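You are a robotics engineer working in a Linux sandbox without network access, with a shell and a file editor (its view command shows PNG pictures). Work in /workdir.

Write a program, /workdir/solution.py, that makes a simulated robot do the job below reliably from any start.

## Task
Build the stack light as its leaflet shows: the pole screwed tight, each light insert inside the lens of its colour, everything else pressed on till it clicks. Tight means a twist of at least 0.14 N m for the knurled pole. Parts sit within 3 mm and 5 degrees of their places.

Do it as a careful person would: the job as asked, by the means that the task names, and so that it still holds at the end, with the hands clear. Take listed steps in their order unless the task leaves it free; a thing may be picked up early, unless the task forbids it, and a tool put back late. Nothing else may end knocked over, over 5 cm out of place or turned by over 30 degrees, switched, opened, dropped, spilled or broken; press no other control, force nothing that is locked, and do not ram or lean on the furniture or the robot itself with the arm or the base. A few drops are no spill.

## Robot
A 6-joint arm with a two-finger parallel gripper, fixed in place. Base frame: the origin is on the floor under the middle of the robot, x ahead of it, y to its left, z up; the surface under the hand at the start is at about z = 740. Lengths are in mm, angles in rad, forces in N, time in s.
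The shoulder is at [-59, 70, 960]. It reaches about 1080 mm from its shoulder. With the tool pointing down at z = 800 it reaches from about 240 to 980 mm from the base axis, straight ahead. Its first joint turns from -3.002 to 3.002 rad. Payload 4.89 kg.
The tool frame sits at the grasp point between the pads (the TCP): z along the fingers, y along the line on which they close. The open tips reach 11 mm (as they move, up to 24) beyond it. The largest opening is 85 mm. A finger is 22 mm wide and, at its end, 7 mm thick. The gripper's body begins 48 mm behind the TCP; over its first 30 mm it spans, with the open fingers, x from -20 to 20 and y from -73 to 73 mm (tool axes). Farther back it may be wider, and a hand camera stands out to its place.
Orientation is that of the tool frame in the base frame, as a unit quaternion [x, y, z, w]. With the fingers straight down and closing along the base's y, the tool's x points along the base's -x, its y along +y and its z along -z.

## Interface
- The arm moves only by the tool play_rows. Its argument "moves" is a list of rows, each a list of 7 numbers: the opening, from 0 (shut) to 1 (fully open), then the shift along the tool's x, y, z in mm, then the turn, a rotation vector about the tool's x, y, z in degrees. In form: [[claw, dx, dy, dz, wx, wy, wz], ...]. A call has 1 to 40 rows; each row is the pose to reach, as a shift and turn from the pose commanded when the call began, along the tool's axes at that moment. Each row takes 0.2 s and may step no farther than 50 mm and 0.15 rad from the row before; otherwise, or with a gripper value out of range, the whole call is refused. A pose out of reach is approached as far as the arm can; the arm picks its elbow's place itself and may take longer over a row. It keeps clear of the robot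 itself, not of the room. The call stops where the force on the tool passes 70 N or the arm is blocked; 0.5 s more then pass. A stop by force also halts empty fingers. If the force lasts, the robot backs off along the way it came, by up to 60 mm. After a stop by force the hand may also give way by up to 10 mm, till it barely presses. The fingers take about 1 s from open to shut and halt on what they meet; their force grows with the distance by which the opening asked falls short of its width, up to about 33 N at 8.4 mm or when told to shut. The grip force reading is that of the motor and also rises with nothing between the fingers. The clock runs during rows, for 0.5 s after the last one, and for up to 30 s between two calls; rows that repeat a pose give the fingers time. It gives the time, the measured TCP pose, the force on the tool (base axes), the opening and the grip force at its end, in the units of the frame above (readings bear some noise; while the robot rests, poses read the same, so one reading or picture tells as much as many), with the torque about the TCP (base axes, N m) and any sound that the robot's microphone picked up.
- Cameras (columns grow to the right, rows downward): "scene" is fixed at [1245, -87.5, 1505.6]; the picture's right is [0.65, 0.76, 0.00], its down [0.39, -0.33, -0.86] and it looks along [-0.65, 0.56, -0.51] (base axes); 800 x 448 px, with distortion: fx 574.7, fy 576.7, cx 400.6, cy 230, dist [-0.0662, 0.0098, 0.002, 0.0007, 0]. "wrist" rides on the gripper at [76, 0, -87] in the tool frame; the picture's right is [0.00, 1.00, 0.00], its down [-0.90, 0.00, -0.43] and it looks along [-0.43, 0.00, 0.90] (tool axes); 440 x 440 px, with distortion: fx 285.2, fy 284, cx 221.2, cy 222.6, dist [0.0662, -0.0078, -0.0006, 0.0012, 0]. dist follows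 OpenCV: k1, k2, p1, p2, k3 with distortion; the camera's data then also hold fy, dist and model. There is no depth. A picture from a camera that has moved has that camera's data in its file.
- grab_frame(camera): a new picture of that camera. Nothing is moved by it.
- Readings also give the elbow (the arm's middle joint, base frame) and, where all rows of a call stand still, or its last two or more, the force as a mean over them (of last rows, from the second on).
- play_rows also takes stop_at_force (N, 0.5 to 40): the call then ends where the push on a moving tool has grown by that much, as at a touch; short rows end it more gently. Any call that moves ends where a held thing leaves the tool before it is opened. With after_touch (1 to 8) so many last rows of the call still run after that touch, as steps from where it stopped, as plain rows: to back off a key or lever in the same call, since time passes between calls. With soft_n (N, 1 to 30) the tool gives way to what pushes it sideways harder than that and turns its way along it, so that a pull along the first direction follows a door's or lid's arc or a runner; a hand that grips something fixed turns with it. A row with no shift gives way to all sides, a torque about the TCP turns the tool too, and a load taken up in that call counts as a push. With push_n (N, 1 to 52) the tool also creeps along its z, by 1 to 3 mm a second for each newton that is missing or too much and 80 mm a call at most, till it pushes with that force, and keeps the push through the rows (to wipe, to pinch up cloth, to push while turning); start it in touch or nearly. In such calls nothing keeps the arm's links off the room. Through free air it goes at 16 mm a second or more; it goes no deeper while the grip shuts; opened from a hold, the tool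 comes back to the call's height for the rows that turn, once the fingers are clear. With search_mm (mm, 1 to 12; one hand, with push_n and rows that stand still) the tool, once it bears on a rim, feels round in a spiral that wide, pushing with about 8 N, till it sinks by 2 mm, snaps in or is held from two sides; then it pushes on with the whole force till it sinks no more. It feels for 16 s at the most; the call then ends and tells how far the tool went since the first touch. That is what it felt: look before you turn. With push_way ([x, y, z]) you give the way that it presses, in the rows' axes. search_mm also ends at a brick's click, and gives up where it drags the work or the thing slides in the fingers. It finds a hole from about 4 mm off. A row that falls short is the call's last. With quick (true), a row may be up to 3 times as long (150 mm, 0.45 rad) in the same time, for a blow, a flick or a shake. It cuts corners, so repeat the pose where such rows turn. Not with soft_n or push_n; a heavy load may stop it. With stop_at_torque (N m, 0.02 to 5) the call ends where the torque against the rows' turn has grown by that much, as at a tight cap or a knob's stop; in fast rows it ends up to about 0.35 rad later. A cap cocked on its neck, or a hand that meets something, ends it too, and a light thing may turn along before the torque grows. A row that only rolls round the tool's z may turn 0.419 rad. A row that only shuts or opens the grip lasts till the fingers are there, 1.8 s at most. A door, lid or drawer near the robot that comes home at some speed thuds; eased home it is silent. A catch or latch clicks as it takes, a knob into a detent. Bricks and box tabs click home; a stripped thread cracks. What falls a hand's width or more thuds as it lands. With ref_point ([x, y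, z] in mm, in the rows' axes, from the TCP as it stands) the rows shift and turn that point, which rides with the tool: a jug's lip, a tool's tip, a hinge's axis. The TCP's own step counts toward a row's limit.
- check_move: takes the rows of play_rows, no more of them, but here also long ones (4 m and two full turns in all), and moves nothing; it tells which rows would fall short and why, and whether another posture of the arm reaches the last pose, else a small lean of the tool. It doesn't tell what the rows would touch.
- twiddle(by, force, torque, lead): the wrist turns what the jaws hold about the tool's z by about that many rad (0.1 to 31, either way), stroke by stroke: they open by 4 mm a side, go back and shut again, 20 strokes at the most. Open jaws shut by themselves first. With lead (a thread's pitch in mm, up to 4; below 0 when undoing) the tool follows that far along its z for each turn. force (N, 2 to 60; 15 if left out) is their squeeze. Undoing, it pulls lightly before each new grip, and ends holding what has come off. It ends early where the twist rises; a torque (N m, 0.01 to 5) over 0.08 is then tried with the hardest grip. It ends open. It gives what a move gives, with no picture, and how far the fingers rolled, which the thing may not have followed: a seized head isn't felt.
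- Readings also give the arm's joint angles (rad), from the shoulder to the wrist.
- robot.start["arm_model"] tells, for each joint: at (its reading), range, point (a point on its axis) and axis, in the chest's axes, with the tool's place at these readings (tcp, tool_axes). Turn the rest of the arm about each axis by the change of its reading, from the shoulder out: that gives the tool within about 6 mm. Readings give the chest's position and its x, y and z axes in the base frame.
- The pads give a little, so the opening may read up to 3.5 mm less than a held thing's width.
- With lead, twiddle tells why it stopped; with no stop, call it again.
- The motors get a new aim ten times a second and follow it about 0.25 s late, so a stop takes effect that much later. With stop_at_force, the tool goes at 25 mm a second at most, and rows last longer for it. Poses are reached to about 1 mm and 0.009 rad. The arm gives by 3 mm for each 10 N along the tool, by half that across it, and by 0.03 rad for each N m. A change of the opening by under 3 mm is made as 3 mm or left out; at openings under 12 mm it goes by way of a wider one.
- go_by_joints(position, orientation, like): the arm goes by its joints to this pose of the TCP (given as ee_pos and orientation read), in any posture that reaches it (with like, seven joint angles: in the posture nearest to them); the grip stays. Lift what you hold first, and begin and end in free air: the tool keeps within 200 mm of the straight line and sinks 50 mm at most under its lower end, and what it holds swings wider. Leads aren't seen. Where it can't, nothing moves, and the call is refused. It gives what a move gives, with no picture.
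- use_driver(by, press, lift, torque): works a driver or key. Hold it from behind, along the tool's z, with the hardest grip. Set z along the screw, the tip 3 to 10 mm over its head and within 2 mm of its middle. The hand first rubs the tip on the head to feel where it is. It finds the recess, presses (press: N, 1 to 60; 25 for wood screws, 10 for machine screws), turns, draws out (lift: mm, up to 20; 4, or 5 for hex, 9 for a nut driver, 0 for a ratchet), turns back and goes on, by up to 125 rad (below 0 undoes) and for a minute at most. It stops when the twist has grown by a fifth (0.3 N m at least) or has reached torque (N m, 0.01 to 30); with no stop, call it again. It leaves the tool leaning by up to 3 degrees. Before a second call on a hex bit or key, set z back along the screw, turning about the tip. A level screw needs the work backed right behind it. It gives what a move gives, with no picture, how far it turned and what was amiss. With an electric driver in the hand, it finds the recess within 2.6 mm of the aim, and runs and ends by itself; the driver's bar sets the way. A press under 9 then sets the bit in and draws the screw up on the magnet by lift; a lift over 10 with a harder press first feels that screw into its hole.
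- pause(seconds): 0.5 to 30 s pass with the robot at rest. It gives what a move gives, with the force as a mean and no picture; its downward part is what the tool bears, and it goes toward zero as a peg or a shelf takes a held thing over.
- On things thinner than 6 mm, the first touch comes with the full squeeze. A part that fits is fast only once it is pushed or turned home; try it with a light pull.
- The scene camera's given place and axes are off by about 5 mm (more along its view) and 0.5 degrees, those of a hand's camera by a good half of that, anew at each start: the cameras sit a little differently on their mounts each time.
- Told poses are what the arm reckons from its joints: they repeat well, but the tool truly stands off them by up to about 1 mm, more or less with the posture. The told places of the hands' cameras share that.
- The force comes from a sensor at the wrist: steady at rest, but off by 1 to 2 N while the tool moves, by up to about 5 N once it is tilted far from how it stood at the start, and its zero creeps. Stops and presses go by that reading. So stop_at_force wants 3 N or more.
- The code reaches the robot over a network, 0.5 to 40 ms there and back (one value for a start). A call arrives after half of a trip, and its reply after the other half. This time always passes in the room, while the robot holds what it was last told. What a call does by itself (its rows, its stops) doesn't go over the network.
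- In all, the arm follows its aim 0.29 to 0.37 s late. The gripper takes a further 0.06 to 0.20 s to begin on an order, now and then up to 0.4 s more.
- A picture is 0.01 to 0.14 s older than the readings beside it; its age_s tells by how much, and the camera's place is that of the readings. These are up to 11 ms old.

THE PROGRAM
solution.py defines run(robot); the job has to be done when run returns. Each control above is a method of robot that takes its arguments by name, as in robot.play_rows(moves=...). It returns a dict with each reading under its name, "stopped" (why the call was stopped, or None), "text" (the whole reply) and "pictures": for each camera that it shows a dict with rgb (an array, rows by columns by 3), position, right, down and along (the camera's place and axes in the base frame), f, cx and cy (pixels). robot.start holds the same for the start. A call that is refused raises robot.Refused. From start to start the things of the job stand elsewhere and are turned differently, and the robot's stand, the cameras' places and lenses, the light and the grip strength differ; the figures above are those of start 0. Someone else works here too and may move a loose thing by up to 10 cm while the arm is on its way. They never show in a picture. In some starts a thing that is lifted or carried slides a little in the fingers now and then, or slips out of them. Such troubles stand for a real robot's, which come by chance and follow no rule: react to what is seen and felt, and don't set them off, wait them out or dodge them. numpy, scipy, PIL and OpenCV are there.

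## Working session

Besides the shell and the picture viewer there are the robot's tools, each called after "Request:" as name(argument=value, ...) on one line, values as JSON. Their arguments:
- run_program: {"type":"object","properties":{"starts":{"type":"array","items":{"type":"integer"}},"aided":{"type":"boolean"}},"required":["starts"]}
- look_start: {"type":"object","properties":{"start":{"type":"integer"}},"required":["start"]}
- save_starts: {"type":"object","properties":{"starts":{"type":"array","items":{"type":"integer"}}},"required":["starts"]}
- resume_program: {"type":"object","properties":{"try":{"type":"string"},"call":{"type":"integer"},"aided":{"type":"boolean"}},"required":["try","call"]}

Start 0 reads:
time: 0.0
ee_pos: [223.8, 540.6, 1026.4]
orientation: [0.0, 1.0, 0.0, 0.0]
ft_force: [0.0, 0.0, 0.0]
wrist_torque: [0.0, 0.0, 0.0]
opening: 85.1
grasp_force: 0.0
joint angles: [1.037, 0.171, 0.0, 1.684, 1.857, 1.571, 1.037]
elbow: [91.0, 66.0, 1379.0]
chest position: [-0.1, -0.1, 959.8]
chest axes: [[1.0, -0.0002, 0.0], [0.0002, 1.0, 0.0], [0.0, 0.0, 1.0]]
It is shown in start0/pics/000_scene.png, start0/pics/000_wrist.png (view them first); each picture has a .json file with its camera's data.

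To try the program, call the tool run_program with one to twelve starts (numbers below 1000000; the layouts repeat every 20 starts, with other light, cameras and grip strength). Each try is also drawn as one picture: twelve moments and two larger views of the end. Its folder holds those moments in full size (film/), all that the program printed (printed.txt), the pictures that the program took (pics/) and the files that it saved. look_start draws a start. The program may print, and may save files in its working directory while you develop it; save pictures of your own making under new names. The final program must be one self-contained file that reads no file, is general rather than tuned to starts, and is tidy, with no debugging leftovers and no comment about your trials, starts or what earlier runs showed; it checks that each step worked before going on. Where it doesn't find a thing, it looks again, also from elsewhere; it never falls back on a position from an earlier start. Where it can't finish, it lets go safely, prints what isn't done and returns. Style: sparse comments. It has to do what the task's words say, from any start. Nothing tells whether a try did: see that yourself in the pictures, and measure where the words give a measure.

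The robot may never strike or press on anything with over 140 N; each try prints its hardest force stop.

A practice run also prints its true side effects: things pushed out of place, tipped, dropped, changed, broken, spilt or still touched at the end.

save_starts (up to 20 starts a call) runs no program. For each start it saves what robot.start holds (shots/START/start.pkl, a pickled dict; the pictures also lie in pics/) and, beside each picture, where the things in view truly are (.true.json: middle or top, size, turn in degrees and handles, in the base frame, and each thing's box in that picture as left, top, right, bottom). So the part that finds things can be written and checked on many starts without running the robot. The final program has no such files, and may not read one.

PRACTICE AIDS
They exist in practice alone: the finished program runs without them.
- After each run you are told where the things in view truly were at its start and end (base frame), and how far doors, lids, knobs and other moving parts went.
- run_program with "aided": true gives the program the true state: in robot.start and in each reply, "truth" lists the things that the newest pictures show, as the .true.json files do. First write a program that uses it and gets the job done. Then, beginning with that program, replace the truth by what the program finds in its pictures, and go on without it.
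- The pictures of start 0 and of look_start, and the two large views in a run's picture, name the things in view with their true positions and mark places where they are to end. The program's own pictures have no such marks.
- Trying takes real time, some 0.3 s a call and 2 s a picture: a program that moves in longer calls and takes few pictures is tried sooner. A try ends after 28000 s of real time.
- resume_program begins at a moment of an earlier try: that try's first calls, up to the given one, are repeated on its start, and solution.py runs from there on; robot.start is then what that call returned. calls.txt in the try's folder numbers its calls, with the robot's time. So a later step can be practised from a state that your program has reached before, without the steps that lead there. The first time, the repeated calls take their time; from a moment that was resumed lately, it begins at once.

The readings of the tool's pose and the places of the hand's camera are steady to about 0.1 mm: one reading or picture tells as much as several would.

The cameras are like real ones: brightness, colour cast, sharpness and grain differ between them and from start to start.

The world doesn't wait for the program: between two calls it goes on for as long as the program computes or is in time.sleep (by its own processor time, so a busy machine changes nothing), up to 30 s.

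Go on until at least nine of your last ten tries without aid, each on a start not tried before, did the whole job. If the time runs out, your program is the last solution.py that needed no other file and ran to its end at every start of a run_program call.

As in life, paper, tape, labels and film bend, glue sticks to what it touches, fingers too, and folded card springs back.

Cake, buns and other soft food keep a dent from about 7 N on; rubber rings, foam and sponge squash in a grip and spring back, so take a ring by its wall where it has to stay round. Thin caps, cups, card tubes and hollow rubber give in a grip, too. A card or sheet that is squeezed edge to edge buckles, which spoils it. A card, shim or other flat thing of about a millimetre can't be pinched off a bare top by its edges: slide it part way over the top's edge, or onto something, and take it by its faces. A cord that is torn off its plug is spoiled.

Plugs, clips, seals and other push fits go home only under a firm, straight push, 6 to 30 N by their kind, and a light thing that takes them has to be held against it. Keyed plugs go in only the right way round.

```bash
cd /workdir; ls -laR . | head -50; cat start0/pics/*.json; nproc; free -g; python3 -c "import cv2, scipy, numpy, sys; print(cv2.__version__, scipy.__version__, numpy.__version__, sys.version)"
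```

```text
.:
total 16
drwxr-xr-x  4 agent agent 4096 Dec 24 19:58 .
drwxr-xr-x 22 root  root  4096 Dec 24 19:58 ..
drwxr-xr-x  2 agent agent 4096 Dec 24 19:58 pics
drwxr-xr-x  3 agent agent 4096 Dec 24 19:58 start0

./pics:
total 8
drwxr-xr-x 2 agent agent 4096 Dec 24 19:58 .
drwxr-xr-x 4 agent agent 4096 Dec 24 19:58 ..

./start0:
total 12
drwxr-xr-x 3 agent agent 4096 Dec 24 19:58 .
drwxr-xr-x 4 agent agent 4096 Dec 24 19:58 ..
drwxr-xr-x 2 agent agent 4096 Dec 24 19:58 pics

./start0/pics:
total 700
drwxr-xr-x 2 agent agent   4096 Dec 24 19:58 .
drwxr-xr-x 3 agent agent   4096 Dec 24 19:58 ..
-rw-r--r-- 1 agent agent    272 Jan  1  1970 000_scene.json
-rw-r--r-- 1 agent agent 453740 Jan  1  1970 000_scene.png
-rw-r--r-- 1 agent agent    273 Jan  1  1970 000_wrist.json
-rw-r--r-- 1 agent agent 243442 Jan  1  1970 000_wrist.png
{"position": [1245.0, -87.5, 1505.6], "right": [0.6495, 0.7604, 0.0], "down": [0.3887, -0.332, -0.8594], "along": [-0.6535, 0.5582, -0.5112], "f": 574.7, "cx": 400.6, "cy": 230.0, "fy": 576.7, "dist": [-0.0662, 0.0098, 0.002, 0.0007, 0], "model": "radial", "age_s": 0.113}{"position": [146.6, 540.2, 1112.3], "right": [0.0001, 1.0, -0.0014], "down": [0.9024, 0.0005, 0.4308], "along": [0.4308, -0.0013, -0.9024], "f": 285.2, "cx": 221.2, "cy": 222.6, "fy": 284.0, "dist": [0.0662, -0.0078, -0.0006, 0.0012, 0], "model": "radial", "age_s": 0.051}2
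               total        used        free      shared  buff/cache   available
Mem:               3           0           3           0           0           3
Swap:              0           0           0
4.12.0 1.16.1 2.3.5 3.13.15 (main, Aug  5 2026, 12:25:43) [GCC 15.3.0]
```

View /workdir/start0/pics/000_scene.png

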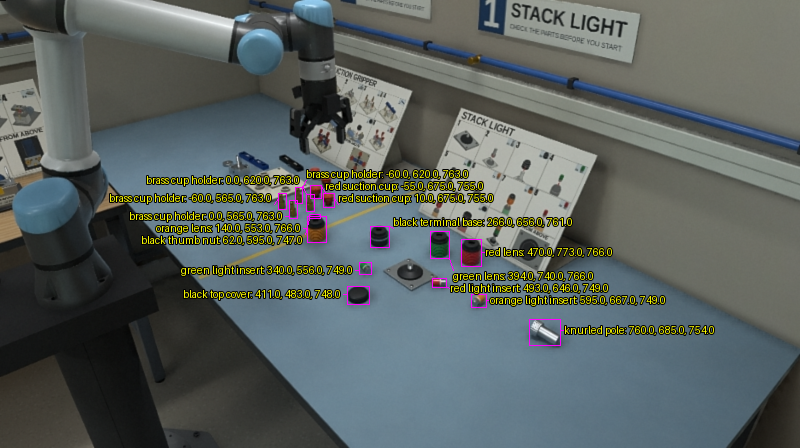

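View /workdir/start0/pics/000_wrist.png

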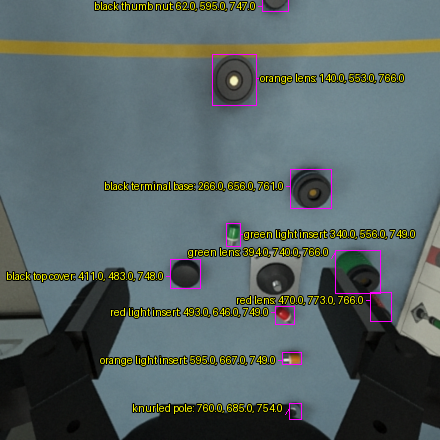

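Request:
save_starts(starts=[0,1,2,3,4,5,6,7,8,9,10,11,12,13,14,15,16,17,18,19])

```text
shots/0: start.pkl, pics/000_scene.true.json, pics/000_wrist.true.json
shots/1: start.pkl, pics/000_scene.true.json, pics/000_wrist.true.json
shots/2: start.pkl, pics/000_scene.true.json, pics/000_wrist.true.json
shots/3: start.pkl, pics/000_scene.true.json, pics/000_wrist.true.json
shots/4: start.pkl, pics/000_scene.true.json, pics/000_wrist.true.json
shots/5: start.pkl, pics/000_scene.true.json, pics/000_wrist.true.json
shots/6: start.pkl, pics/000_scene.true.json, pics/000_wrist.true.json
shots/7: start.pkl, pics/000_scene.true.json, pics/000_wrist.true.json
shots/8: start.pkl, pics/000_scene.true.json, pics/000_wrist.true.json
shots/9: start.pkl, pics/000_scene.true.json, pics/000_wrist.true.json
shots/10: start.pkl, pics/000_scene.true.json, pics/000_wrist.true.json
shots/11: start.pkl, pics/000_scene.true.json, pics/000_wrist.true.json
shots/12: start.pkl, pics/000_scene.true.json, pics/000_wrist.true.json
shots/13: start.pkl, pics/000_scene.true.json, pics/000_wrist.true.json
shots/14: start.pkl, pics/000_scene.true.json, pics/000_wrist.true.json
shots/15: start.pkl, pics/000_scene.true.json, pics/000_wrist.true.json
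shots/16: start.pkl, pics/000_scene.true.json, pics/000_wrist.true.json
shots/17: start.pkl, pics/000_scene.true.json, pics/000_wrist.true.json
shots/18: start.pkl, pics/000_scene.true.json, pics/000_wrist.true.json
shots/19: start.pkl, pics/000_scene.true.json, pics/000_wrist.true.json
```

```bash
cd /workdir; ls -la shots/0 shots/0/pics; cat shots/0/pics/000_scene.true.json; echo; python3 -c "
import pickle
d=pickle.load(open('shots/0/start.pkl','rb'))
for k,v in d.items():
    if k=='pictures':
        for c,p in v.items(): print(c,{a:(b if a!='rgb' else b.shape) for a,b in p.items()})
    else: print(k,':',v)
"
```

```text
shots/0:
total 1636
drwxr-xr-x  3 agent agent    4096 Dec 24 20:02 .
drwxr-xr-x 22 agent agent    4096 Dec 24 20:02 ..
drwxr-xr-x  2 agent agent    4096 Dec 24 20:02 pics
-rw-r--r--  1 agent agent 1658909 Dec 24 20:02 start.pkl

shots/0/pics:
total 688
drwxr-xr-x 2 agent agent   4096 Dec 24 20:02 .
drwxr-xr-x 3 agent agent   4096 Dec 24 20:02 ..
-rw-r--r-- 1 agent agent    272 Jan  1  1970 000_scene.json
-rw-r--r-- 1 agent agent 443709 Jan  1  1970 000_scene.png
-rw-r--r-- 1 agent agent   2800 Jan  1  1970 000_scene.true.json
-rw-r--r-- 1 agent agent    273 Jan  1  1970 000_wrist.json
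-rw-r--r-- 1 agent agent 233219 Jan  1  1970 000_wrist.png
-rw-r--r-- 1 agent agent   2623 Jan  1  1970 000_wrist.true.json
{"time_s": 0.0, "things": [{"name": "knurled pole", "centre": [760.0, 685.0, 754.0], "size": [32.0, 32.0, 56.0], "yaw": 10.0, "tilt": 97, "foot_top_z": [735.0, 774.0], "box": [529, 319, 560, 345]}, {"name": "black terminal base", "centre": [266.0, 656.0, 761.0], "size": [46.0, 46.0, 42.0], "yaw": 46.0, "tilt": 0, "foot_top_z": [740.0, 782.0], "box": [370, 226, 389, 247]}, {"name": "green light insert", "centre": [340.0, 556.0, 749.0], "size": [18.0, 18.0, 32.0], "yaw": -8.0, "tilt": 90, "foot_top_z": [740.0, 758.0], "box": [359, 262, 371, 274]}, {"name": "green lens", "centre": [394.0, 740.0, 766.0], "size": [46.0, 46.0, 52.0], "yaw": -91.0, "tilt": 0, "foot_top_z": [740.0, 792.0], "box": [430, 231, 449, 258]}, {"name": "orange light insert", "centre": [595.0, 667.0, 749.0], "size": [18.0, 18.0, 32.0], "yaw": -85.0, "tilt": 90, "foot_top_z": [740.0, 758.0], "box": [471, 294, 486, 307]}, {"name": "orange lens", "centre": [140.0, 553.0, 766.0], "size": [46.0, 46.0, 52.0], "yaw": 113.0, "tilt": 0, "foot_top_z": [740.0, 792.0], "box": [307, 216, 326, 242]}, {"name": "red light insert", "centre": [493.0, 646.0, 749.0], "size": [18.0, 18.0, 32.0], "yaw": 48.0, "tilt": 90, "foot_top_z": [740.0, 758.0], "box": [432, 278, 446, 287]}, {"name": "red lens", "centre": [470.0, 773.0, 766.0], "size": [46.0, 46.0, 52.0], "yaw": 62.0, "tilt": 0, "foot_top_z": [740.0, 792.0], "box": [461, 239, 481, 266]}, {"name": "black top cover", "centre": [411.0, 483.0, 748.0], "size": [46.0, 46.0, 17.0], "yaw": 98.0, "tilt": 0, "foot_top_z": [740.0, 757.0], "box": [347, 286, 369, 304]}, {"name": "black thumb nut", "centre": [62.0, 595.0, 747.0], "size": [28.0, 28.0, 14.0], "yaw":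 -90.0, "tilt": 0, "foot_top_z": [740.0, 754.0], "box": [309, 214, 320, 218]}, {"name": "brass cup holder", "centre": [0.0, 565.0, 763.0], "size": [20.0, 20.0, 46.0], "yaw": -90.0, "tilt": 0, "foot_top_z": [740.0, 786.0], "box": [289, 200, 297, 218]}, {"name": "brass cup holder", "centre": [0.0, 620.0, 763.0], "size": [20.0, 20.0, 46.0], "yaw": -90.0, "tilt": 0, "foot_top_z": [740.0, 786.0], "box": [306, 194, 314, 211]}, {"name": "red suction cup", "centre": [10.0, 675.0, 755.0], "size": [32.0, 32.0, 30.0], "yaw": -90.0, "tilt": 0, "foot_top_z": [740.0, 770.0], "box": [323, 193, 334, 207]}, {"name": "brass cup holder", "centre": [-60.0, 565.0, 763.0], "size": [20.0, 20.0, 46.0], "yaw": -90.0, "tilt": 0, "foot_top_z": [740.0, 786.0], "box": [278, 193, 286, 209]}, {"name": "brass cup holder", "centre": [-60.0, 620.0, 763.0], "size": [20.0, 20.0, 46.0], "yaw": -90.0, "tilt": 0, "foot_top_z": [740.0, 786.0], "box": [295, 187, 302, 203]}, {"name": "red suction cup", "centre": [-55.0, 675.0, 755.0], "size": [32.0, 32.0, 30.0], "yaw": -90.0, "tilt": 0, "foot_top_z": [740.0, 770.0], "box": [310, 185, 321, 198]}]}
stopped : None
text : time: 0.0
ee_pos: [223.8, 540.6, 1026.4]
orientation: [0.0, 1.0, 0.0, 0.0]
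ft_force: [0.0, 0.0, 0.0]
wrist_torque: [0.0, 0.0, 0.0]
opening: 85.1
grasp_force: 0.0
joint angles: [1.037, 0.171, 0.0, 1.684, 1.857, 1.571, 1.037]
elbow: [91.0, 66.0, 1379.0]
chest position: [-0.1, -0.1, 959.8]
chest axes: [[1.0, -0.0002, 0.0], [0.0002, 1.0, 0.0], [0.0, 0.0, 1.0]]
time : 0.0
ee_pos : [223.8, 540.6, 1026.4]
orientation : [0.0, 1.0, 0.0, 0.0]
ft_force : [0.0, 0.0, 0.0]
wrist_torque : [0.0, 0.0, 0.0]
opening : 85.1
grasp_force : 0.0
joint angles : [1.037, 0.171, 0.0, 1.684, 1.857, 1.571, 1.037]
elbow : [91.0, 66.0, 1379.0]
chest position : [-0.1, -0.1, 959.8]
chest axes : [[1.0, -0.0002, 0.0], [0.0002, 1.0, 0.0], [0.0, 0.0, 1.0]]
scene {'position': array([1245. ,  -87.5, 1505.6]), 'right': array([0.6495, 0.7604, 0.    ]), 'down': array([ 0.3887, -0.332 , -0.8594]), 'along': array([-0.6535,  0.5582, -0.5112]), 'f': 574.7, 'cx': 400.6, 'cy': 230.0, 'fy': 576.7, 'dist': array([-0.0662,  0.0098,  0.002 ,  0.0007,  0.    ]), 'model': 'radial', 'age_s': 0.113, 'rgb': (448, 800, 3)}
wrist {'position': array([ 146.6,  540.2, 1112.3]), 'right': array([ 1.0e-04,  1.0e+00, -1.4e-03]), 'down': array([9.024e-01, 5.000e-04, 4.308e-01]), 'along': array([ 0.4308, -0.0013, -0.9024]), 'f': 285.2, 'cx': 221.2, 'cy': 222.6, 'fy': 284.0, 'dist': array([ 0.0662, -0.0078, -0.0006,  0.0012,  0.    ]), 'model': 'radial', 'age_s': 0.051, 'rgb': (440, 440, 3)}
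arm_model : {'at': [1.03742, 0.17157, 0.0, 1.68477, 1.85686, 1.57115, 1.03742], 'range': [[-2.96706, 2.96706], [-1.65806, 1.95477], [0.0, 0.0], [0.03491, 2.86234], [-1.15192, 4.76475], [-2.96706, 2.96706], [-3.05433, 3.05433]], 'point': [[60.0, 0.0, 0.0], [-58.8, 70.2, 0.0], [-58.8, 70.2, 0.0], [90.9, 66.0, 418.8], [282.1, 389.9, 308.3], [172.7, 454.5, 308.3], [223.7, 540.6, 208.4]], 'axis': [[0.0, 0.0, 1.0], [-0.8611, 0.5085, 0.0], [0.0, 0.0, 0.0], [-0.8611, 0.5085, 0.0], [0.8611, -0.5085, 0.0], [-0.5085, -0.8611, -0.0005], [0.0006, 0.0002, -1.0]], 'slides': [False, False, False, False, False, False, False], 'tcp': [223.7, 540.6, 66.4], 'tool_axes': [[-1.0, 0.0001, -0.0006], [0.0001, 1.0, 0.0002], [0.0006, 0.0002, -1.0]]}
```

```bash
cd /workdir; mkdir -p view; python3 -c "
from PIL import Image
for g in range(0,20,6):
    W=Image.new('RGB',(1600,448*3))
    for i in range(g,min(20,g+6)):
        im=Image.open(f'shots/{i}/pics/000_scene.png'); k=i-g
        W.paste(im,((k%2)*800,(k//2)*448))
    W.save(f'view/scene_{g}.png')
W=Image.new('RGB',(440*5,440*4))
for i in range(20):
    W.paste(Image.open(f'shots/{i}/pics/000_wrist.png'),((i%5)*440,(i//5)*440))
W.save('view/wrists.png')
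im=Image.open('shots/0/pics/000_scene.png').crop((420,90,620,290)).resize((1200,1200),Image.LANCZOS); im.save('view/leaf0.png')
"
```

```text
(no output)
```

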